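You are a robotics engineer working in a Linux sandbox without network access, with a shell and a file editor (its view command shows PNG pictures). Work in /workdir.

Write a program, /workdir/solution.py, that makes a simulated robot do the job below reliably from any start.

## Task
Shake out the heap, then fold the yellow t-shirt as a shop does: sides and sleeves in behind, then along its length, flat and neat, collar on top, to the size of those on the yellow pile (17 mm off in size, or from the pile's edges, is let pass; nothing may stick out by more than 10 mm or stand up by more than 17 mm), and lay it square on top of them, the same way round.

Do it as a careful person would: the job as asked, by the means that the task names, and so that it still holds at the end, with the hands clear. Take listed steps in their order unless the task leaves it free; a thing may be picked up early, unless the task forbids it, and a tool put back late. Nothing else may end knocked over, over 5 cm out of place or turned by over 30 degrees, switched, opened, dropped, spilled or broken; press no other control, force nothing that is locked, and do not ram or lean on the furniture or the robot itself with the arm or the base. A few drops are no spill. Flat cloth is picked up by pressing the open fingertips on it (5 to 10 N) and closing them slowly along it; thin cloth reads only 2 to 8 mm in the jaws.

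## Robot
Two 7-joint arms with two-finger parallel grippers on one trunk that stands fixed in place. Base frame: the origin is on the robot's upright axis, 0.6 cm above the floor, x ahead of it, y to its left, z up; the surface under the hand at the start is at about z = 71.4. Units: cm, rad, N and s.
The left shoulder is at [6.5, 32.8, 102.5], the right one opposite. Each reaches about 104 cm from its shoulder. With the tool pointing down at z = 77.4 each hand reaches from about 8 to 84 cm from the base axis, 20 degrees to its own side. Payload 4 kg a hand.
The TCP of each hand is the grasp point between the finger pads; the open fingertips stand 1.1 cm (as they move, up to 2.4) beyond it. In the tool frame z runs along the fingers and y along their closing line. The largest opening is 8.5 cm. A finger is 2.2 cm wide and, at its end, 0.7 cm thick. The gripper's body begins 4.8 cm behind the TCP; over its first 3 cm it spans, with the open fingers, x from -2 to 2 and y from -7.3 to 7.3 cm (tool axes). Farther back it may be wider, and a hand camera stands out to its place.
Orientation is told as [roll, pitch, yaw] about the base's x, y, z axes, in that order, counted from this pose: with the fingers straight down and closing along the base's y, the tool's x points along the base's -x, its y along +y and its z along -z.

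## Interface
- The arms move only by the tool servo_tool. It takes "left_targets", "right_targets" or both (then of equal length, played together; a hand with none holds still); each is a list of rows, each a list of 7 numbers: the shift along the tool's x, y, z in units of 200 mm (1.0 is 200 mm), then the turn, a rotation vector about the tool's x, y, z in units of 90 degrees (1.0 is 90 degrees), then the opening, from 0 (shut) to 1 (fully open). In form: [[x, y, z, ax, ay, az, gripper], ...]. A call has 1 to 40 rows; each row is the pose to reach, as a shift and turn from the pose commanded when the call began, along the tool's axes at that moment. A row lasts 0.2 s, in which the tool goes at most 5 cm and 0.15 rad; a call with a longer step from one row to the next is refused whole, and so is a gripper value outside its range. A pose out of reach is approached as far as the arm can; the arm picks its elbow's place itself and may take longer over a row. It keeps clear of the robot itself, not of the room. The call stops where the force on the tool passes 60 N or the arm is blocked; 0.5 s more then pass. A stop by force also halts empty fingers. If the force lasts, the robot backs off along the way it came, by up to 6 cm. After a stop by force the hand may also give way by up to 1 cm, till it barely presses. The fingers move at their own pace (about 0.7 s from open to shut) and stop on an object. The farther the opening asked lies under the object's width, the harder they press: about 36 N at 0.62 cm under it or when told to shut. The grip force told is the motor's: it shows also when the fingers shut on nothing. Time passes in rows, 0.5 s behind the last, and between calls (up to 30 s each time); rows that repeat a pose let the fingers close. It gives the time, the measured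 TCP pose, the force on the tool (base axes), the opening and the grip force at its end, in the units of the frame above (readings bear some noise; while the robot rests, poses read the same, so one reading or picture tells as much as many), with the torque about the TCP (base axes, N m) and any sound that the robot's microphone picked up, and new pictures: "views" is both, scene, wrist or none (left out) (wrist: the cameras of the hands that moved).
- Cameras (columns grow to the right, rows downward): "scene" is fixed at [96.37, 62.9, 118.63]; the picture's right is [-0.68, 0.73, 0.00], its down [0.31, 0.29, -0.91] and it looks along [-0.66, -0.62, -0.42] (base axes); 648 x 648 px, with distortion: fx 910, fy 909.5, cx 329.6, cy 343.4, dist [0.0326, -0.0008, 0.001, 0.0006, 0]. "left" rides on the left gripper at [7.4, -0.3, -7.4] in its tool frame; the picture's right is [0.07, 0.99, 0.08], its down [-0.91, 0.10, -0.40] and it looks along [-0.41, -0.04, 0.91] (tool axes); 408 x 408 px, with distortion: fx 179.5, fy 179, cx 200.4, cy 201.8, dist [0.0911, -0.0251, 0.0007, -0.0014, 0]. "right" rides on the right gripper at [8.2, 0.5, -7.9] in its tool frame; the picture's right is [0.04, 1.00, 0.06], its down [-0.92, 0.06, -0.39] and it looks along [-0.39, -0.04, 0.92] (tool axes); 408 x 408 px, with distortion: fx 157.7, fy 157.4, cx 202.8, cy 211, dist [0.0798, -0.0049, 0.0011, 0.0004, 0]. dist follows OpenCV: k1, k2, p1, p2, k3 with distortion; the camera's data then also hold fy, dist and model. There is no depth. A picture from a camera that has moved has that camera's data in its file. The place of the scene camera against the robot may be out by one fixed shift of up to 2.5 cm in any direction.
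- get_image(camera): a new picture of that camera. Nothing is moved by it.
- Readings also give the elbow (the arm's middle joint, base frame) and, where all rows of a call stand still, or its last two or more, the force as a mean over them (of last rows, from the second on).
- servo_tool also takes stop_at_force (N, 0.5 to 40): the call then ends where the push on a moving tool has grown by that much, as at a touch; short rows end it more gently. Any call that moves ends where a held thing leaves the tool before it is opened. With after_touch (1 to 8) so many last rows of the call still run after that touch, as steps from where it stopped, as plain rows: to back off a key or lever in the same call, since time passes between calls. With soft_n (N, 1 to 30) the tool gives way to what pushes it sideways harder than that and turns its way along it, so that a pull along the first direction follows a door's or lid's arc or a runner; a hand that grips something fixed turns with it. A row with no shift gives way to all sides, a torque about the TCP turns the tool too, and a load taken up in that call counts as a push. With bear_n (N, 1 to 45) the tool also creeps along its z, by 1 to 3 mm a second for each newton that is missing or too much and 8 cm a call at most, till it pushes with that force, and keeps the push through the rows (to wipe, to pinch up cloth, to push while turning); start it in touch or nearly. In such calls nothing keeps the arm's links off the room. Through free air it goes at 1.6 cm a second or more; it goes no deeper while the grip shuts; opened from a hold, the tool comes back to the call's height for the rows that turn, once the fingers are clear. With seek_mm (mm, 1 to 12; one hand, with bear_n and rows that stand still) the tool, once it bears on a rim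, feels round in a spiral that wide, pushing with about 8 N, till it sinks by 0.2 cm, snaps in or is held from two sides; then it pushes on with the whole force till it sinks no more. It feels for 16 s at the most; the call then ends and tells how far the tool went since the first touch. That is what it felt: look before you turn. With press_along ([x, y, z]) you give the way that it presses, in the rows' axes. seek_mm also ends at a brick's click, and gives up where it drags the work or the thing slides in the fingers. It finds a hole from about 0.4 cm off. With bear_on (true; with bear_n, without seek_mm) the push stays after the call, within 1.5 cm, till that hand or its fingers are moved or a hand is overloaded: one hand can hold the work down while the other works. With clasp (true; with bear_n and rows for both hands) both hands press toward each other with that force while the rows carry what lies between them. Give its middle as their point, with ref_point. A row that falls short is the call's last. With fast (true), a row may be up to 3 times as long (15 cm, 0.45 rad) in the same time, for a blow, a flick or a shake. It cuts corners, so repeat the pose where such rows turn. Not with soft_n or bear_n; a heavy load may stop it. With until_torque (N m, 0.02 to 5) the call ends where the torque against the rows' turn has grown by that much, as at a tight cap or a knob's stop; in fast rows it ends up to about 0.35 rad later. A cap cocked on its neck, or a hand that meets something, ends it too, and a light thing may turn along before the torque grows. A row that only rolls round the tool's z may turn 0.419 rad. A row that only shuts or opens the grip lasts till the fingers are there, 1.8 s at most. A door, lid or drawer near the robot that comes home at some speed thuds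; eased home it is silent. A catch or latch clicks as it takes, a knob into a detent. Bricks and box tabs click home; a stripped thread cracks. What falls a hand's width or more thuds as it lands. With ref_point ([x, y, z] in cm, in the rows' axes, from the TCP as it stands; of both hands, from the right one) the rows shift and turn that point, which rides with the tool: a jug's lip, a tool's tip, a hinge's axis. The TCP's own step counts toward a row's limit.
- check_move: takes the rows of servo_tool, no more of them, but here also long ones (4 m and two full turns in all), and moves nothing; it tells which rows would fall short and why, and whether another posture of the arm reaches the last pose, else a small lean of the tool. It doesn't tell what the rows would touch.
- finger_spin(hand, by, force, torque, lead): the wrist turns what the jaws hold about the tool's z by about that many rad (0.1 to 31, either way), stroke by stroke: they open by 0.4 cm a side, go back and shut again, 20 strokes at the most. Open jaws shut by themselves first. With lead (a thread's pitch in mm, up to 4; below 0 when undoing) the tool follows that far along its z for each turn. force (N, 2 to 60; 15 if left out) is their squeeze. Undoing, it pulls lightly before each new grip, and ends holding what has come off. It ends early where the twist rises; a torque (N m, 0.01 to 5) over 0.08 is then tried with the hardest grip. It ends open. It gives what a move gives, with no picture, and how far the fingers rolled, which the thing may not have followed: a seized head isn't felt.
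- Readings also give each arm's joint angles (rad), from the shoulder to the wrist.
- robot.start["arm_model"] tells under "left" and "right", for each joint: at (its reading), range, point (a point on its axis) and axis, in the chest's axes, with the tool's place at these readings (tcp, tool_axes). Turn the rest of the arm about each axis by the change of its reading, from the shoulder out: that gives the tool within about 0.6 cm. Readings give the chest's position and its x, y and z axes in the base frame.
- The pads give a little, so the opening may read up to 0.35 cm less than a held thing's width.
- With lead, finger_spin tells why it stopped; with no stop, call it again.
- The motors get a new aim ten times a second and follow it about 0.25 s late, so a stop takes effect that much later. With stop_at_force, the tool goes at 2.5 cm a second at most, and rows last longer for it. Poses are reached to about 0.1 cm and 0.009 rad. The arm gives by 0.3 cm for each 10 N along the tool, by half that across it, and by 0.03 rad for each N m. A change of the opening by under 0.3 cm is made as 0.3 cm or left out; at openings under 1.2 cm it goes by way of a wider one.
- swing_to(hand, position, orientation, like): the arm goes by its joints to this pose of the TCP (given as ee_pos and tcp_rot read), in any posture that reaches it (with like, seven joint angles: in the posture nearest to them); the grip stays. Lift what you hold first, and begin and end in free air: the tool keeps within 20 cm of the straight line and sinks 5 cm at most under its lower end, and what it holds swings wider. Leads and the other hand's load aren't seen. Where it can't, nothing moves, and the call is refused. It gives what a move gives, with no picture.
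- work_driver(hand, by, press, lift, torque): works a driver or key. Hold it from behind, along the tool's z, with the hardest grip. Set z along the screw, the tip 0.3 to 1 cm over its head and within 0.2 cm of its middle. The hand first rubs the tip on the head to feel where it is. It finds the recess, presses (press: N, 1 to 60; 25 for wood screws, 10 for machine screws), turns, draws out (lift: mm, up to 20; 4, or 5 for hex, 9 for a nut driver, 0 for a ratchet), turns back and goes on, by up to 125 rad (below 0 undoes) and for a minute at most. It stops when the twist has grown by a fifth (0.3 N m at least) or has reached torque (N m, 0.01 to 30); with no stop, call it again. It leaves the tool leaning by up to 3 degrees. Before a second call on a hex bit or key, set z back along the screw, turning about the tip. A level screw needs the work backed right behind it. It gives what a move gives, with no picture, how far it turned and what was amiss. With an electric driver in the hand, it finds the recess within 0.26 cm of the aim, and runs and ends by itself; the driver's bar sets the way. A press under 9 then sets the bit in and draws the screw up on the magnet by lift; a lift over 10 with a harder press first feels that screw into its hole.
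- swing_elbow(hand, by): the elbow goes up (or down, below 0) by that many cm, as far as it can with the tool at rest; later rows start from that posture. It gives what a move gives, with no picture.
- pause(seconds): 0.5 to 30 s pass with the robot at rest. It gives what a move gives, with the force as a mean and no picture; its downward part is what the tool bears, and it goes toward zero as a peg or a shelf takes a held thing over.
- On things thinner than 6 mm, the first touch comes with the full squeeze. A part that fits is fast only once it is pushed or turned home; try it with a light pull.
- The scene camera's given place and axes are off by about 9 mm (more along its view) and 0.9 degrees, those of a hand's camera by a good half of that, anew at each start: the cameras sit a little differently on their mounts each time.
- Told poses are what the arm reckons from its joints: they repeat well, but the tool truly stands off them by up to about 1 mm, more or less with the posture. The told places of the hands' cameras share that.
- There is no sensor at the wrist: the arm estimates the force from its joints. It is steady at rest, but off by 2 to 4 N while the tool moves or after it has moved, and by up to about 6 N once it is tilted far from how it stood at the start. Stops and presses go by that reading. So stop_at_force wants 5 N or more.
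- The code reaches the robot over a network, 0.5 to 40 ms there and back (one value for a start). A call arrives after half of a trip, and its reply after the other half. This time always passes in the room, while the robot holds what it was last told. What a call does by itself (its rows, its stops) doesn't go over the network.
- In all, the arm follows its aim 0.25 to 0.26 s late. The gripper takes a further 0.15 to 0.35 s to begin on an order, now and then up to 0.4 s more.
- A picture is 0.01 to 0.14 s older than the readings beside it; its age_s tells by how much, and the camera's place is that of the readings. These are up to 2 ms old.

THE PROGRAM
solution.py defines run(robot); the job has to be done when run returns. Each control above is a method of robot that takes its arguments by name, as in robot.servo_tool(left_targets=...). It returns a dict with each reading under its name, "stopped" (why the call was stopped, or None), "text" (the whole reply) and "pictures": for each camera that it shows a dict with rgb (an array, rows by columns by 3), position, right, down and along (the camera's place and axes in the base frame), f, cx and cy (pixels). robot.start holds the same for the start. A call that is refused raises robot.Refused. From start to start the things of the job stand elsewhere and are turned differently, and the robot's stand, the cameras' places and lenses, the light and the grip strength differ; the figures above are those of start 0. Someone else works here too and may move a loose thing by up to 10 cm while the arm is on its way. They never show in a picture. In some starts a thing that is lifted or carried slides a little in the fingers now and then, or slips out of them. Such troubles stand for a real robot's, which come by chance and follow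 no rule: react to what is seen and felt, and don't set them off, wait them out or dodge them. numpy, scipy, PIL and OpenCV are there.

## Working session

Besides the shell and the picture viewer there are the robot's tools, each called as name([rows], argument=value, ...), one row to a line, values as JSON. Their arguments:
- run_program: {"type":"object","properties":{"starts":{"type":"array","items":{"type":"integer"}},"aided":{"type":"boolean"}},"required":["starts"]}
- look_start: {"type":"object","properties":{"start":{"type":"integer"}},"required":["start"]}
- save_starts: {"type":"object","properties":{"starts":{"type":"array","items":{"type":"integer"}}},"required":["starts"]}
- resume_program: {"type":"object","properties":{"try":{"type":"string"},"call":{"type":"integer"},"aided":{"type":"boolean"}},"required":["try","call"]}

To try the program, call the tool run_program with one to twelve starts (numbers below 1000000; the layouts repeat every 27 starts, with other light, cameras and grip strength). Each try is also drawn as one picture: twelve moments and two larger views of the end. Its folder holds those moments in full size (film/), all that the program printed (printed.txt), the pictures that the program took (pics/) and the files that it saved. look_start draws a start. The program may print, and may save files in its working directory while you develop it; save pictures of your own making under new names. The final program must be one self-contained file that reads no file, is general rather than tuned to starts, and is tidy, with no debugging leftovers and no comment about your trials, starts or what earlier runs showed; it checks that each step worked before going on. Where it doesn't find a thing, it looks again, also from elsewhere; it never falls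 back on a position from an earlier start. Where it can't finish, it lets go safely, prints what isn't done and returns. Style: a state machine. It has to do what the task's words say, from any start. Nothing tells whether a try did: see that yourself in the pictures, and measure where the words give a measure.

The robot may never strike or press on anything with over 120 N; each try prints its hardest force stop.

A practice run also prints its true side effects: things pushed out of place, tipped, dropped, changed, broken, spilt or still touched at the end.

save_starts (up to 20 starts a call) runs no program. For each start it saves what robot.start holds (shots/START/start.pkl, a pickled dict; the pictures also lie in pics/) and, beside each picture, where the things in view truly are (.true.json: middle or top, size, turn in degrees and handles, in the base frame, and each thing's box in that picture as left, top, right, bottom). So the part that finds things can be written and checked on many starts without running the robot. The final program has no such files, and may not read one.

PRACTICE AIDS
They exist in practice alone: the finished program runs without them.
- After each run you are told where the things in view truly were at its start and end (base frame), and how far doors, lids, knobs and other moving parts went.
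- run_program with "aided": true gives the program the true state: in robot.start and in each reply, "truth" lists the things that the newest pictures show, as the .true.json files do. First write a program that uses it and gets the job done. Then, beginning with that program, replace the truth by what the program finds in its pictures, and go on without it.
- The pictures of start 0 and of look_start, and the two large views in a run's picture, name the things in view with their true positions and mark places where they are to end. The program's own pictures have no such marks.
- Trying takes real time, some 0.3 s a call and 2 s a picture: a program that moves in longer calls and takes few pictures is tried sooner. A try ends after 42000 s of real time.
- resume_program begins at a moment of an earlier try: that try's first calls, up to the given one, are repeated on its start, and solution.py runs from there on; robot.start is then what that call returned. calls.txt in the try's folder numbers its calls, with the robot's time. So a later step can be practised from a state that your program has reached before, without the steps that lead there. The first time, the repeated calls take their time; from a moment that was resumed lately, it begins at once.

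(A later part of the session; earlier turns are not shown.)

View /workdir/view/a.png

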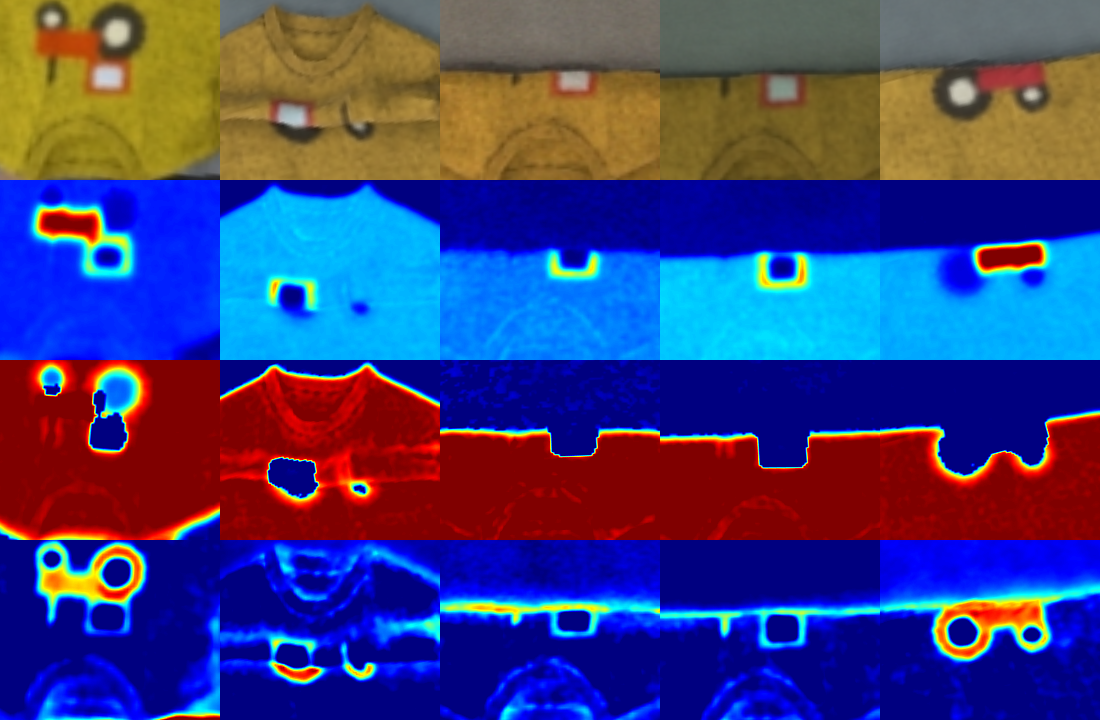

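```bash
cd /workdir && wc -l src/*.py exp/*.py tools/* && cat src/a_motion.py src/b_vision.py
```

```text
   280 src/a_motion.py
   300 src/b_vision.py
   119 src/c_shirt.py
   162 src/m_bench.py
   222 src/n_hands.py
   420 src/s_states.py
    46 exp/base.py
    56 exp/dev.py
    18 exp/e1.py
    48 exp/e2.py
    36 exp/e3.py
    74 exp/e4.py
    83 exp/e5.py
    16 exp/e6.py
     2 exp/e7.py
     5 exp/f1.py
     2 exp/f2.py
    28 exp/lib.py
     2 exp/r.py
    11 tools/big.py
    21 tools/both.py
    15 tools/common.py
     5 tools/ed.py
    10 tools/harn.py
    21 tools/kin0.py
     0 tools/layouts.json
     1 tools/lg.sh
    18 tools/lint.py
    13 tools/maps.py
   110 tools/mock.py
    14 tools/mont.py
    19 tools/pinches.py
    17 tools/place.py
     4 tools/seq.py
     9 tools/story.py
    15 tools/summ.py
    43 tools/t_ba.py
    10 tools/t_cls.py
    12 tools/t_cls2.py
    20 tools/t_col.py
    22 tools/t_map.py
    17 tools/tipsheet.py
    36 tools/top.py
    24 tools/tops.py
     6 tools/wr.py
  2412 total
from collections import namedtuple
from itertools import combinations, permutations, product

import numpy as np
import cv2
from scipy import ndimage, optimize
from scipy.spatial.transform import Rotation

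HANDS = ("left", "right")
FULL_OPENING = 8.5
TIP = 2.4                # shut fingertips beyond the TCP
CAMERA = np.array([8.0, 0.0, -7.8])      # roughly where a hand carries its camera
JOINT_MARGINS = np.array([0.1] * 6 + [0.35])
X, Y, Z, YAW, LEAN_X, LEAN_Y, GAP = range(7)


class Trouble(Exception):
    """A step could not be done."""


def unit(v):
    v = np.asarray(v, float)
    return v / max(np.linalg.norm(v), 1e-9)


def heading(angle):
    return np.array([np.cos(angle), np.sin(angle)])


def angle_of(v):
    return float(np.arctan2(v[1], v[0]))


def across(v):
    """The plane vector v turned a quarter turn to the left."""
    return np.array([-v[1], v[0]])


def wrap(angle):
    return (angle + np.pi) % (2 * np.pi) - np.pi


def rectangle(length, width):
    return np.array([[1, 1], [1, -1], [-1, -1], [-1, 1]]) * [length / 2, width / 2]


def other(hand):
    return "right" if hand == "left" else "left"


def pose(xy, z, yaw, lean=(0.0, 0.0), gap=0.0):
    """Place of the shut fingertips, bearing of the camera's side, lean of the fingers, opening."""
    return np.array([xy[0], xy[1], z, yaw, lean[0], lean[1], gap], float)


def changed(p, dz=0.0, gap=None, shift=(0.0, 0.0)):
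    q = p.copy()
    q[:3] += (shift[0], shift[1], dz)
    if gap is not None:
        q[GAP] = gap
    return q


def lean_matrix(lean):
    return cv2.Rodrigues(np.array([lean[1], -lean[0], 0.0]))[0]


def tool_frame(p):
    """TCP and tool axes (columns) of a pose."""
    c, s = heading(p[YAW])
    axes = lean_matrix(p[LEAN_X:GAP]) @ np.array([[c, s, 0], [s, -c, 0], [0, 0, -1]])
    return p[:3] - TIP * axes[:, 2], axes


def fingertips(p):
    """The outer corners of both fingertips, which draw back as they open."""
    drawn_back = 5.69 - np.sqrt(5.715 ** 2 - (p[GAP] / 2 - 0.55) ** 2)
    return p[:3] + np.c_[rectangle(2.2, p[GAP] + 1.4), [-drawn_back] * 4] @ tool_frame(p)[1].T


def set_down(p, z):
    """The pose moved up or down till its lowest fingertip is at the level z."""
    return changed(p, z - fingertips(p)[:, 2].min())


class Arm:
    """What one arm reaches with its elbow up."""

    def __init__(self, model, chest):
        points = np.array(model["point"]) + chest
        self.shoulder = np.array([points[0, 0], points[0, 1], points[1, 2]])
        self.upper = np.linalg.norm(points[3] - points[1])
        self.fore = np.linalg.norm(points[5] - points[3])
        self.hand = np.linalg.norm(np.array(model["tcp"]) + chest - points[5])
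        self.sense = np.sign(model["axis"][0][2])
        self.limits = np.array(model["range"])[:, 1]

    def bearing(self, xy):
        return angle_of(np.asarray(xy[:2]) - self.shoulder[:2])

    def wrist(self, p):
        """Where the wrist is, from the shoulder."""
        tcp, axes = tool_frame(p)
        return tcp - self.hand * axes[:, 2] - self.shoulder

    def joints(self, p):
        """Joint angles for a pose, or None where the wrist is too far or too near."""
        wrist, axes = self.wrist(p), tool_frame(p)[1]
        a, b, d = self.upper, self.fore, np.linalg.norm(wrist)
        if not 27.0 < d < a + b - 1.2:
            return None
        swing = angle_of(wrist)
        elbow = np.pi - np.arccos((a * a + b * b - d * d) / (2 * a * b))
        lift = np.arccos(wrist[2] / d) - np.arccos((a * a + d * d - b * b) / (2 * a * d))
        (cs, ss), (cp, sp) = heading(swing), heading(lift + elbow)
        forearm = np.array([[cs * cp, -ss, cs * sp], [ss * cp, cs, ss * sp], [-sp, 0, cp]])
        m = forearm.T @ axes * [-1, -1, 1]
        roll, bend = np.arctan2(m[1, 2], m[0, 2]), np.arccos(np.clip(m[2, 2], -1, 1))
        spin = np.arctan2(m[2, 1], -m[2, 0])
        if abs(roll) > 2.0:
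            roll, bend, spin = wrap(roll + np.pi), -bend, spin + np.pi
        spin = swing - p[YAW] + wrap(spin - swing + p[YAW])
        return np.array([self.sense * swing, lift, 0.0, elbow, -self.sense * roll, bend, -self.sense * spin])

    def reaches(self, p, joints=7):
        q = self.joints(p)
        return q is not None and bool(np.all((np.abs(q) < self.limits - JOINT_MARGINS)[:joints]))

    def leaning(self, p, most=1.3):
        """The pose with the least further lean along the arm that is in reach, or None."""
        out = heading(self.bearing(p)) * (1 if np.linalg.norm(self.wrist(p)) > 33 else -1)
        for extra in np.arange(0.0, most + 1e-6, 0.05):
            q = p.copy()
            q[LEAN_X:GAP] += extra * out
            if self.reaches(q, joints=6):
                return q
        return None

    def watching(self, target, distance, turn=0.0, aside=(0.0, 0.0)):
        """A pose whose camera has the target at that distance, clear of the fingers; or None."""
        bearing = self.bearing(target)
        offset = CAMERA + [aside[0] * distance, aside[1] * distance, distance - TIP]
        for lean in np.arange(0.0, 1.3, 0.05):
            p = pose((0, 0), 0, bearing + turn, lean * heading(bearing), FULL_OPENING)
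            p[:3] = target - tool_frame(p)[1] @ offset
            if self.reaches(p):
                return p
        return None

    def balls(self, p):
        """Middles and radii of balls that cover the hand and the arm."""
        tcp, axes = tool_frame(p)
        finger, knuckle = 0.6 + p[GAP] / 2, 3.6 + p[GAP] / 4
        local = np.array([[0, finger, 0, 1.8], [0, -finger, 0, 1.8], [0, knuckle, -6, 2.4], [0, -knuckle, -6, 2.4],
                          [*CAMERA, 3.0], [6, 0, -16, 4.5], [-4, 0, -10, 3.5]]
                         + [[0, 0, z, 5.0] for z in (-11, -16, -21, -26, -31)])
        wrist = tcp - self.hand * axes[:, 2]
        span = np.linalg.norm(wrist - self.shoulder)
        along = (wrist - self.shoulder) / span
        foot = (self.upper ** 2 - self.fore ** 2 + span ** 2) / (2 * span)
        rise = np.sqrt(max(self.upper ** 2 - foot ** 2, 0))
        elbow = self.shoulder + foot * along + rise * unit(np.array([0, 0, 1]) - along[2] * along)
        shares = np.linspace(0.2, 1, 5)
        limbs = [end + np.outer(shares, elbow - end) for end in (wrist, self.shoulder)]
        column = self.shoulder - np.outer([0, 7, 14, 21], [0, 0, 1])
        return (np.vstack([tcp + local[:, :3] @ axes.T, *limbs, column]),
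                np.r_[local[:, 3], np.tile(5 + 0.17 * rise * shares, 2), [5.5] * 4])


def room_between(first, second):
    """The least distance between two sets of balls."""
    (a, ra), (b, rb) = first, second
    return float((np.linalg.norm(a[:, None] - b, axis=2) - ra[:, None] - rb).min())


class Motion:
    """Plays paths of poses on the two hands."""

    def __init__(self, robot):
        self.robot = robot
        self.reading = robot.start
        chest = np.array(robot.start["chest position"])
        self.arm = {h: Arm(robot.start["arm_model"][h], chest) for h in HANDS}
        self.at = {}
        for h in HANDS:
            self.at[h] = self.measured(h)

    def measured(self, hand):
        axes = self.axes(hand)
        tip = np.array(self.reading[hand + "_ee_pos"]) + TIP * axes[:, 2]
        lean = unit(axes[:2, 2]) * np.arccos(np.clip(-axes[2, 2], -1, 1))
        bearing = self.arm[hand].bearing(tip)
        yaw = bearing + wrap(angle_of(lean_matrix(lean).T @ axes[:, 0]) - bearing)
        return pose(tip, tip[2], yaw, lean, min(self.opening(hand), FULL_OPENING))

    def axes(self, hand):
        return Rotation.from_euler("xyz", self.reading[hand + "_tcp_rot"]).as_matrix() * [-1, 1, -1]

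    def opening(self, hand):
        return float(self.reading[hand + "_opening"])

    def force(self, hand):
        return np.array(self.reading[hand + "_contact_force"])

    def note(self, reply):
        """Keeps a reply; tells whether the hands stand where they were sent."""
        self.reading = reply
        arrived = True
        for h in HANDS:
            real = self.measured(h)
            off = np.linalg.norm(real[:3] - self.at[h][:3]) > 0.9
            off = off or np.abs(tool_frame(real)[1] - tool_frame(self.at[h])[1]).max() > 0.05
            if off:
                self.at[h] = changed(real, gap=self.at[h][GAP])
                arrived = False
        return arrived and not reply["stopped"]

    def clearance(self, poses):
        """The least distance between the two arms at these poses."""
        return room_between(*(self.arm[h].balls(poses.get(h, self.at[h])) for h in HANDS))

    def rows(self, hand, poses):
        origin, frame = tool_frame(self.at[hand])
        rows = []
        for p in poses:
            tcp, axes = tool_frame(p)
            turn = Rotation.from_matrix(frame.T @ axes).as_rotvec() / (np.pi / 2)
            row = [*(frame.T @ (tcp - origin) / 20.0), *turn, np.clip(p[GAP] / FULL_OPENING, 0, 1)]
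            rows.append([float(v) for v in row])
        return rows

    def play(self, paths, **options):
        """One row for each pose of the paths; tells whether all were done."""
        count = len(next(iter(paths.values())))
        for first in range(0, count, 40):
            part = {h: path[first:first + 40] for h, path in paths.items()}
            reply = self.robot.servo_tool(**{h + "_targets": self.rows(h, part[h]) for h in part}, **options)
            for h in part:
                self.at[h] = part[h][-1].copy()
            done = self.note(reply)
            if reply["stopped"] or "bear_n" in options or "out of reach" in reply["text"]:
                for h in part:
                    self.at[h] = changed(self.measured(h), gap=part[h][-1][GAP])
            if not done:
                return False
        return True

    def between(self, stations, step=4.6, turn=0.14):
        """Paths through the stations (each a dict of poses by hand) in rows of at most that step and turn."""
        hands = [h for h in HANDS if any(h in s for s in stations)]
        last = {h: self.at[h] for h in hands}
        paths = {h: [] for h in hands}
        for station in stations:
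            goal = {h: station.get(h, last[h]) for h in hands}
            count = 1
            for h in hands:
                d = goal[h] - last[h]
                spin = abs(d[YAW]) + np.linalg.norm(d[LEAN_X:GAP])
                way = np.linalg.norm(d[:3]) + TIP * np.linalg.norm(d[LEAN_X:GAP])
                count = max(count, int(np.ceil(max(way / station.get("step", step), spin / turn) - 1e-6)))
            for h in hands:
                paths[h] += [last[h] + (goal[h] - last[h]) * k / count for k in range(1, count + 1)]
            last = goal
        return paths

    def go(self, *stations, step=4.6, **options):
        if step > 5.0:
            return self.play(self.between(stations, step, 0.03 * step), fast=True, **options)
        return self.play(self.between(stations, step), **options)

    def swing(self, hand, p):
        """Goes to a pose by the joints, into the posture with the elbow up."""
        tcp, axes = tool_frame(p)
        angles = Rotation.from_matrix(axes * [-1, 1, -1]).as_euler("xyz")
        self.reading = self.robot.swing_to(hand=hand, position=tcp.tolist(), orientation=angles.tolist(),
                                           like=self.arm[hand].joints(p).tolist())
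        self.at[hand] = changed(self.measured(hand), gap=self.at[hand][GAP])

    def rest(self, seconds=0.5):
        self.note(self.robot.pause(seconds=seconds))


# ---------------------------------------------------------------- seeing

INNER_SLOPE = 0.6        # of a hand camera's last ray, against the tool's axis, that passes the fingers


class Eye:
    """What has been learnt about one hand's camera."""

    def __init__(self):
        self.mount = np.zeros(6)            # shift and turn from the told place, in its own axes
        self.table_tint = np.zeros(2)       # log(red / green), log(green / blue)
        self.cloth_tint = 0.85              # log(green / blue) of the cloth over the table's
        self.outer_slope = 0.4              # of its last ray on the side away from the fingers


class View:
    """A picture of a hand's camera, with the camera's place."""

    def __init__(self, picture, eye, tool_axes):
        self.rgb = np.asarray(picture["rgb"])
        self.eye = eye
        self.tool_axes = tool_axes
        self.told = (np.array(picture["position"], float),
                     np.array([picture["right"], picture["down"], picture["along"]], float).T)
        self.matrix = np.array([[picture["f"], 0, picture["cx"]],
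                                [0, picture.get("fy", picture["f"]), picture["cy"]], [0, 0, 1]], float)
        self.dist = np.array(picture.get("dist", np.zeros(5)), float)
        self.logs = np.log(cv2.GaussianBlur(self.rgb.astype(np.float32), (0, 0), 0.7) + 4)
        self.remount(eye.mount)

    def remount(self, mount):
        position, axes = self.told
        self.position = position + axes @ mount[:3]
        self.axes = axes @ cv2.Rodrigues(mount[3:])[0]

    def pixels(self, points):
        """Where points of the base frame show; far outside the picture if they don't."""
        local = (points - self.position.astype(points.dtype)) @ self.axes.astype(points.dtype)
        depth = np.maximum(local[..., 2], 0.1)
        x, y = local[..., 0] / depth, local[..., 1] / depth
        k1, k2, p1, p2, k3 = self.dist.tolist()
        r2 = np.minimum(x * x + y * y, 4.0)
        gain = 1 + r2 * (k1 + r2 * (k2 + r2 * k3))
        (fx, _, cx), (_, fy, cy) = self.matrix[:2].tolist()
        u = fx * (x * gain + 2 * p1 * x * y + p2 * (r2 + 2 * x * x)) + cx
        v = fy * (y * gain + 2 * p2 * x * y + p1 * (r2 + 2 * y * y)) + cy
        return np.stack([np.where(r2 < 3.0, u, -1000), v], -1)

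    def clear(self):
        """The part of the picture that the hand itself doesn't hide."""
        ray = self.tool_axes @ [-INNER_SLOPE, 0, 1]
        mask = np.zeros(self.rgb.shape[:2], np.float32)
        mask[2:int(self.pixels(self.position + ray)[1]), 2:-2] = 1
        return mask

    def outer_slope(self):
        slopes = np.arange(0.1, 0.8, 0.01)
        rows = self.pixels(self.position + np.c_[slopes, 0 * slopes, 0 * slopes + 1] @ self.tool_axes.T)[:, 1]
        return slopes[np.argmin(np.abs(rows - 12))]

    def tints(self):
        """How much redder and how much yellower than the table each pixel is."""
        red, green, blue = np.moveaxis(self.logs, -1, 0)
        redder, yellower = self.eye.table_tint.tolist()
        return red - green - redder, green - blue - yellower

    def yellowness(self):
        """About 1 on the cloth and 0 on the table."""
        redder, yellower = self.tints()
        share = (1 - np.exp(-yellower)) / float(1 - np.exp(-self.eye.cloth_tint))
        return np.where((redder < 0.7 * yellower) & (redder > -0.12), share, np.minimum(share, 0)).astype(np.float32)

    def redness(self):
        return (self.tints()[0] > 0.62).astype(np.float32)

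    def bareness(self):
        """1 where the picture is smooth and has the table's colour."""
        redder, yellower = (cv2.GaussianBlur(t, (0, 0), 1.5) for t in self.tints())
        rough = ndimage.gaussian_gradient_magnitude(self.logs[..., 2], 1.2)
        return ((np.abs(redder) < 0.07) & (np.abs(yellower) < 0.15) & (rough < 0.035)).astype(np.float32)


class Grid:
    """A map of a level rectangle seen from above; its rows run against the way `up`."""

    def __init__(self, centre, size, cell, up=0.0):
        self.cell = cell
        self.shape = (int(size[0] / cell), int(size[1] / cell))
        self.steps = -cell * np.array([across(heading(up)), heading(up)])
        self.corner = np.asarray(centre[:2]) - np.array(self.shape[::-1]) / 2 @ self.steps
        rows, cols = np.indices(self.shape)
        self.points = self.to_xy(np.stack([cols, rows], -1)).astype(np.float32)

    def to_xy(self, cells):
        return self.corner + np.asarray(cells, float) @ self.steps

    def to_cells(self, xy):
        return (np.asarray(xy) - self.corner) @ self.steps.T / self.cell ** 2

    def draw(self, view, z, *images):
        """Images of the view, laid on the level z."""
        uv = view.pixels(np.dstack([self.points, np.full(self.shape, z, np.float32)])).astype(np.float32)
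        return [cv2.remap(image, uv, None, cv2.INTER_LINEAR) for image in images]

    def read(self, image, xy):
        cells = self.to_cells(xy)
        return ndimage.map_coordinates(image, [np.atleast_1d(cells[..., 1]), np.atleast_1d(cells[..., 0])],
                                       order=1, mode="nearest")

    def fill(self, polygon):
        corners = np.round(16 * self.to_cells(polygon)).astype(np.int32)
        return cv2.fillPoly(np.zeros(self.shape, np.uint8), [corners], 1, shift=4) > 0

    def depth(self, mask):
        """How far inside the mask each cell lies; below 0 outside."""
        inside = cv2.distanceTransform(mask.astype(np.uint8), cv2.DIST_L2, 5)
        outside = cv2.distanceTransform((~mask).astype(np.uint8), cv2.DIST_L2, 5)
        return self.cell * np.clip(np.where(mask, inside - 0.5, 0.5 - outside), -1e4, 1e4)

    def grown(self, mask, by):
        return self.depth(mask) > -by

    def area(self, mask):
        return np.count_nonzero(mask) * self.cell ** 2

    def patches(self, mask, least):
        """The connected parts of the mask with at least that area, largest first."""
        _, labels, stats, _ = cv2.connectedComponentsWithStats(mask.astype(np.uint8), connectivity=4)
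        areas = stats[1:, cv2.CC_STAT_AREA] * self.cell ** 2
        return [labels == k + 1 for k in np.argsort(-areas) if areas[k] >= least]

    def middle(self, mask):
        return self.points[mask].mean(0, dtype=float)

    def outline(self, mask):
        contours = cv2.findContours(mask.astype(np.uint8), cv2.RETR_EXTERNAL, cv2.CHAIN_APPROX_NONE)[0]
        return self.to_xy(max(contours, key=len)[:, 0])

    def hull(self, mask):
        return self.to_xy(cv2.convexHull(cv2.findNonZero(mask.astype(np.uint8)))[:, 0])


class Frame:
    """A place and a bearing on the table; its coordinates are (ahead, to the left)."""

    def __init__(self, origin, angle):
        self.origin, self.angle = np.array(origin[:2], float), float(angle)
        self.ahead = heading(angle)
        self.left = across(self.ahead)

    def out(self, local):
        return self.origin + np.asarray(local, float) @ np.array([self.ahead, self.left])

    def into(self, xy):
        return (np.asarray(xy, float) - self.origin) @ np.array([self.ahead, self.left]).T

    @staticmethod
    def matching(local, xy):
        """The frame that brings the local points nearest to the seen ones."""
        a, b = local - local.mean(0), xy - xy.mean(0)
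        angle = np.arctan2((a[:, 0] * b[:, 1] - a[:, 1] * b[:, 0]).sum(), (a * b).sum())
        return Frame(xy.mean(0) - Frame((0, 0), angle).out(local.mean(0)), angle)


# The print's white spots (small hub, window, large hub) from a folded shirt's middle, collar ahead.
PRINT_SPOTS = np.array([[-6.1, -3.6], [-0.5, 2.35], [-5.0, 3.0]])


def find_prints(view, centre, span, z):
    """The white spots of each whole print that lies flat on the level z."""
    grid = Grid(centre, (span, span), max(0.15, span / 600))
    yellow, red, blue = grid.draw(view, z, view.yellowness(), view.redness(), view.rgb[..., 2].astype(np.float32))
    found = []
    for cloth in grid.patches(yellow > 0.5, 150):
        inner = grid.fill(grid.outline(cloth)) & ~cloth
        if grid.area(inner) < 25 or grid.area(inner & (red > 0.5)) < 3:
            continue
        white = inner & (blue > 0.4 * np.median(blue[cloth]) + 0.6 * np.percentile(blue[inner], 95))
        spots = np.array([grid.middle(s) for s in grid.patches(white, 0.3)[:3]])
        if len(spots) < 3:
            continue
        spots = spots[np.argsort(np.linalg.norm(np.roll(spots, 1, 0) - np.roll(spots, 2, 0), axis=1))]
        if np.abs(Frame.matching(PRINT_SPOTS, spots).out(PRINT_SPOTS) - spots).max() < 0.8:
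            found.append(spots)
    return found


def learn_colours(view, pile, z):
    """Takes the tints of table and cloth for the view's camera from the pile and its surroundings."""
    grid = Grid(pile.origin, (44, 44), 0.4)
    logs, clear = grid.draw(view, z, view.logs, view.clear())
    depth = grid.depth(grid.fill(pile.out(rectangle(21, 18))))
    tints = -np.diff(logs, axis=2)
    ring, top = (clear > 0.99) & (depth < -4) & (depth > -8), (clear > 0.99) & (depth > 1) & (depth < 3)
    if grid.area(ring) > 100 and grid.area(top) > 30:
        view.eye.table_tint = np.median(tints[ring], 0)
        view.eye.cloth_tint = float(np.median(tints[top][:, 1]) - view.eye.table_tint[1])


Sighting = namedtuple("Sighting", "view spots pixels")


def calibrate(sightings, z, felt_z=None):
    """Fits the cameras' mounts and the spots' place to the sightings; gives the spots and their height."""
    eyes = list(dict.fromkeys(s.view.eye for s in sightings))
    spread = np.tile([0.4, 0.4, 0.8, 0.008, 0.008, 0.008], len(eyes))

    def misfit(x):
        points = np.c_[x[:6].reshape(3, 2), [x[6]] * 3]
        errors = [x[7:] / spread, [(x[6] - z) / 2 if felt_z is None else (x[6] - felt_z) / 0.1]]
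        for view, _, pixels in sightings:
            view.remount(x[7:].reshape(-1, 6)[eyes.index(view.eye)])
            errors.append((view.pixels(points) - pixels).ravel() / 0.3)
        return np.concatenate(errors)

    guess = np.r_[np.median([s.spots for s in sightings], 0).ravel(), z, 0 * spread]
    fit = optimize.least_squares(misfit, guess, loss="soft_l1", max_nfev=80)
    if np.abs(fit.fun).max() > 8:
        return None
    for eye, mount in zip(eyes, fit.x[7:].reshape(-1, 6)):
        eye.mount = mount
    return fit.x[:6].reshape(3, 2), float(fit.x[6])


class Table:
    """The table's top round the shirt: where it is bare, and its near edge."""

    def __init__(self, views, heap, z):
        self.grid = grid = Grid(heap, (130, 130), 0.5)
        near = np.linalg.norm(grid.points - heap, axis=2)
        bare, cloth = np.zeros(grid.shape, bool), np.zeros(grid.shape, bool)
        for view in views:
            smooth, yellow = grid.draw(view, z, view.bareness() * view.clear(), view.yellowness())
            for patch in grid.patches(grid.grown(smooth > 0.5, -0.7), 500):
                if near[patch].min() < 20:
                    bare |= grid.grown(patch, 1.2)
            for patch in grid.patches(yellow > 0.6, 80):
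                if near[patch].min() < 5:
                    cloth |= grid.fill(grid.hull(patch))
        if grid.area(bare) < 1000:
            raise Trouble("the table round the shirt wasn't seen")
        hull = grid.hull(bare)
        self.top = grid.depth(grid.fill(hull))
        free = (bare | grid.grown(cloth, 3.5)) & (self.top > 0)
        self.free = ~np.any(grid.patches(~free, 8), 0)
        self.room = grid.depth(self.free)
        self.edge = self.near_edge(grid.outline(self.top > 0), grid.depth(bare), heap)
        self.clear = grid.depth(self.free | (self.edge.into(grid.points)[..., 0] < 2.5))

    def off_things(self, xy):
        """How far these places lie from the other things."""
        return self.grid.read(self.clear, xy)

    def near_edge(self, rim, bare_depth, heap):
        """A frame on the edge that faces the robot, pointing across the table."""
        rim = rim[self.grid.read(bare_depth, rim) > -0.8]
        best = (0, None)
        for angle in angle_of(heap) + np.radians(np.arange(-60, 60, 1.0)):
            offsets = rim @ heading(angle)
            on = offsets < offsets.min() + 1.5
            best = max(best, (on.sum(), on), key=lambda b: b[0])
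        points = rim[best[1]]
        ahead = np.linalg.svd(points - points.mean(0), full_matrices=False)[2][1]
        ahead *= np.sign(ahead @ (heap - points.mean(0)))
        return Frame(heap - ((heap - points.mean(0)) @ ahead) * ahead, angle_of(ahead))


def find_heap(views, pile, z):
    """The middle of the largest yellow patch that lies on bare table and isn't the pile, or None."""
    grid = Grid((60, 0), (110, 190), 0.5)
    best = (0, None)
    for view in views:
        yellow, bare = grid.draw(view, z + 3, view.yellowness() * view.clear(), view.bareness())
        yellow[grid.fill(pile.out(rectangle(27, 23)))] = 0
        for patch in grid.patches(yellow > 0.7, 80):
            ring = grid.grown(patch, 6) & ~grid.grown(patch, 3)
            if bare[ring].mean() > 0.35:
                best = max(best, (grid.area(patch), grid.middle(patch)), key=lambda b: b[0])
    return best[1]


def find_cloth(view, centre, z, hidden):
    """The largest yellow silhouette on the level z, without the box whose corners are given; or None."""
    grid = Grid(centre, (84, 84), 0.2)
    yellow, red, green = grid.draw(view, z, view.yellowness(), view.redness(), view.logs[..., 1])
    if hidden is not None:
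        rays = hidden - view.position
        shadow = view.position[:2] + rays[:, :2] * (z - view.position[2]) / rays[:, 2:]
        yellow[grid.fill(cv2.convexHull(shadow.astype(np.float32))[:, 0])] = 0
    patches = grid.patches(yellow > 0.55, 30)
    if not patches:
        return None
    mask = grid.fill(grid.outline(patches[0]))
    inked = np.zeros_like(mask)
    for hole in grid.patches(grid.grown(grid.grown(mask, 6), -6) & ~patches[0], 0.5):
        if grid.area(hole & (red > 0.5)) > max(0.3, 0.08 * grid.area(hole)):
            inked |= hole
    return Blot(grid, mask | inked, inked, inked & (red < 0.1) & (green < np.median(green[mask]) - 0.5))
```

```bash
cd /workdir && cat src/c_shirt.py
```

```text
# ---------------------------------------------------------------- the shirt's shape

# Its frame has the origin at the hem's middle and the collar ahead.
HEM, ARMPIT, CUFF, SLEEVE, SHOULDER, COLLAR, NECK = HALF_SHIRT = np.array(
    [[0, 15.85], [25.8, 15.85], [25.0, 20.2], [32.6, 24.5], [40.0, 13.4], [43.5, 5.2], [42.4, 2.0]])
MIRROR = np.array([1, -1])
SHIRT = np.r_[HALF_SHIRT, HALF_SHIRT[::-1] * MIRROR]


def dotted(polygon, spacing):
    """Evenly spaced points round a closed polygon."""
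    ring = np.r_[polygon, polygon[:1]]
    way = np.r_[0, np.cumsum(np.linalg.norm(np.diff(ring, axis=0), axis=1))]
    marks = np.linspace(0, way[-1], int(way[-1] / spacing), endpoint=False)
    return np.c_[np.interp(marks, way, ring[:, 0]), np.interp(marks, way, ring[:, 1])]


RIM = dotted(SHIRT, 0.7)
LOWER_RIM = RIM[RIM[:, 0] < 19]
BODY_RIM = RIM[(np.abs(RIM[:, 1]) < 16) & (RIM[:, 0] > 4)]
CREASE = np.array([[0.0, 8.7], [40.0, 9.5]])        # narrower below, so that the hem stays hidden


class Blot:
    """The cloth's silhouette on the table, with what shows of its print and of the print's dark wheels."""

    def __init__(self, grid, mask, inked, wheels):
        self.grid, self.mask, self.inked, self.wheels = grid, mask, inked, wheels
        self.depth = grid.depth(mask)
        self.outline = grid.outline(mask)
        self.middle, self.area = grid.middle(mask), grid.area(mask)

    def inside(self, xy):
        return self.grid.read(self.depth, xy).astype(float)

    def fit(self, rim, guess):
        """The frame near the guess that lays the most of these rim points on the outline."""
        x = np.r_[guess.origin, guess.angle]
        for scale in (1.5, 0.3):
            x = optimize.least_squares(lambda x: self.inside(Frame(x, x[2]).out(rim)), x, loss="cauchy",
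                                       f_scale=scale, jac=lambda x: self.slopes(rim, x), max_nfev=30).x
        return Frame(x, x[2])

    def slopes(self, rim, x):
        xy = Frame(x, x[2]).out(rim)
        gx, gy = ((self.inside(xy + d) - self.inside(xy - d)) / 0.8 for d in 0.4 * np.eye(2))
        return np.c_[gx, gy, gy * (xy[:, 0] - x[0]) - gx * (xy[:, 1] - x[1])]

    def agreement(self, rim, frame, within=1.0):
        return float(np.mean(np.abs(self.inside(frame.out(rim))) < within))

    def flank(self, frame, line):
        """The ends of a line that runs along the frame, moved sideways onto the outline."""
        x, y = frame.into(self.outline).T
        on = (x > line[0, 0] + 3) & (x < line[1, 0] - 3) & (y * line[0, 1] > 0)
        return np.c_[line[:, 0], np.polyval(np.polyfit(x[on], y[on], 1), line[:, 0])]

    def excess(self, frame, length, width):
        """How far the cloth reaches beyond a rectangle round the frame's origin."""
        return float((np.abs(frame.into(self.outline)) - (length / 2, width / 2)).max())

    def inward(self, xy):
        """The way from a point of the outline into the cloth."""
        near = self.mask & (np.linalg.norm(self.grid.points - xy.astype(np.float32), axis=2) < 3.5)
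        return unit(self.grid.middle(near) - xy)

    def tips(self, widest):
        """Corners of the outline with at most that angle, sharpest first."""
        disc = cv2.getStructuringElement(cv2.MORPH_ELLIPSE, (int(7 / self.grid.cell) | 1,) * 2).astype(np.float32)
        cover = cv2.filter2D(self.mask.astype(np.float32), -1, disc / disc.sum())
        angles = 2 * np.pi * self.grid.read(cover, self.outline)
        found = []
        for xy in self.outline[np.argsort(angles)][:np.count_nonzero(angles < widest)]:
            if all(np.linalg.norm(xy - tip) > 5 for tip in found):
                found.append(xy)
        return found

    def farthest(self, way, near, within):
        """The point of the outline near a place that lies farthest along a way."""
        off = np.linalg.norm(self.outline - near, axis=1)
        points = self.outline[off <= max(within, off.min())]
        return points[np.argmax(points @ way)]

    def as_flat(self):
        """The frame of the flat shirt that fits best."""
        frames = [self.fit(RIM, Frame(self.middle - 22 * heading(a), a)) for a in np.radians(np.arange(0, 360, 30))]
        return max(frames, key=lambda f: self.agreement(RIM, f))

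    def hem(self):
        """(agreement, frame) of the best place for the shirt's lower part."""
        frames = [self.as_flat()] if self.area > 1250 else []
        for a, b in permutations(self.tips(2.4), 2):
            frame = Frame((a + b) / 2, angle_of(a - b) - np.pi / 2)
            if 26 < np.linalg.norm(a - b) < 36 and abs(self.inside(frame.origin)[0]) < 2.5 \
                    and self.inside(frame.out((6, 0)))[0] > 3:
                frames.append(self.fit(LOWER_RIM, frame))
        return max([(0.0, None)] + [(self.agreement(LOWER_RIM, f, 1.3), f) for f in frames], key=lambda f: f[0])

    def corner(self, frame, local):
        """(tip, way inward) of the square corner near a place of the frame, whose middle line runs through the cloth."""
        outward = unit(np.sign(local - frame.into(self.middle) * [1, 0]) @ np.array([frame.ahead, frame.left]))
        near = frame.out(local)
        points = self.outline[np.argsort(np.linalg.norm(self.outline - near, axis=1))[:int(7 / self.grid.cell)]]
        reach = points @ outward
        tip = points[reach > reach.max() - 0.5].mean(0)
        return tip + (reach.max() - tip @ outward) * outward, -outward

    def box(self, angle):
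        """(frame on the middle, length, width) of a nearly rectangular silhouette that lies about that way."""
        for _ in range(3):
            frame = Frame(self.middle, angle)
            x, y = frame.into(self.outline).T
            flank = (x > x.min() + 0.15 * np.ptp(x)) & (x < x.max() - 0.15 * np.ptp(x))
            left, right = (np.polyfit(x[flank & side], y[flank & side], 1) for side in (y > 0, y < 0))
            slope, offset = (left + right) / 2
            angle += np.arctan(slope)
        return Frame(frame.out(((x.min() + x.max()) / 2, offset)), angle), np.ptp(x), left[1] - right[1]
```

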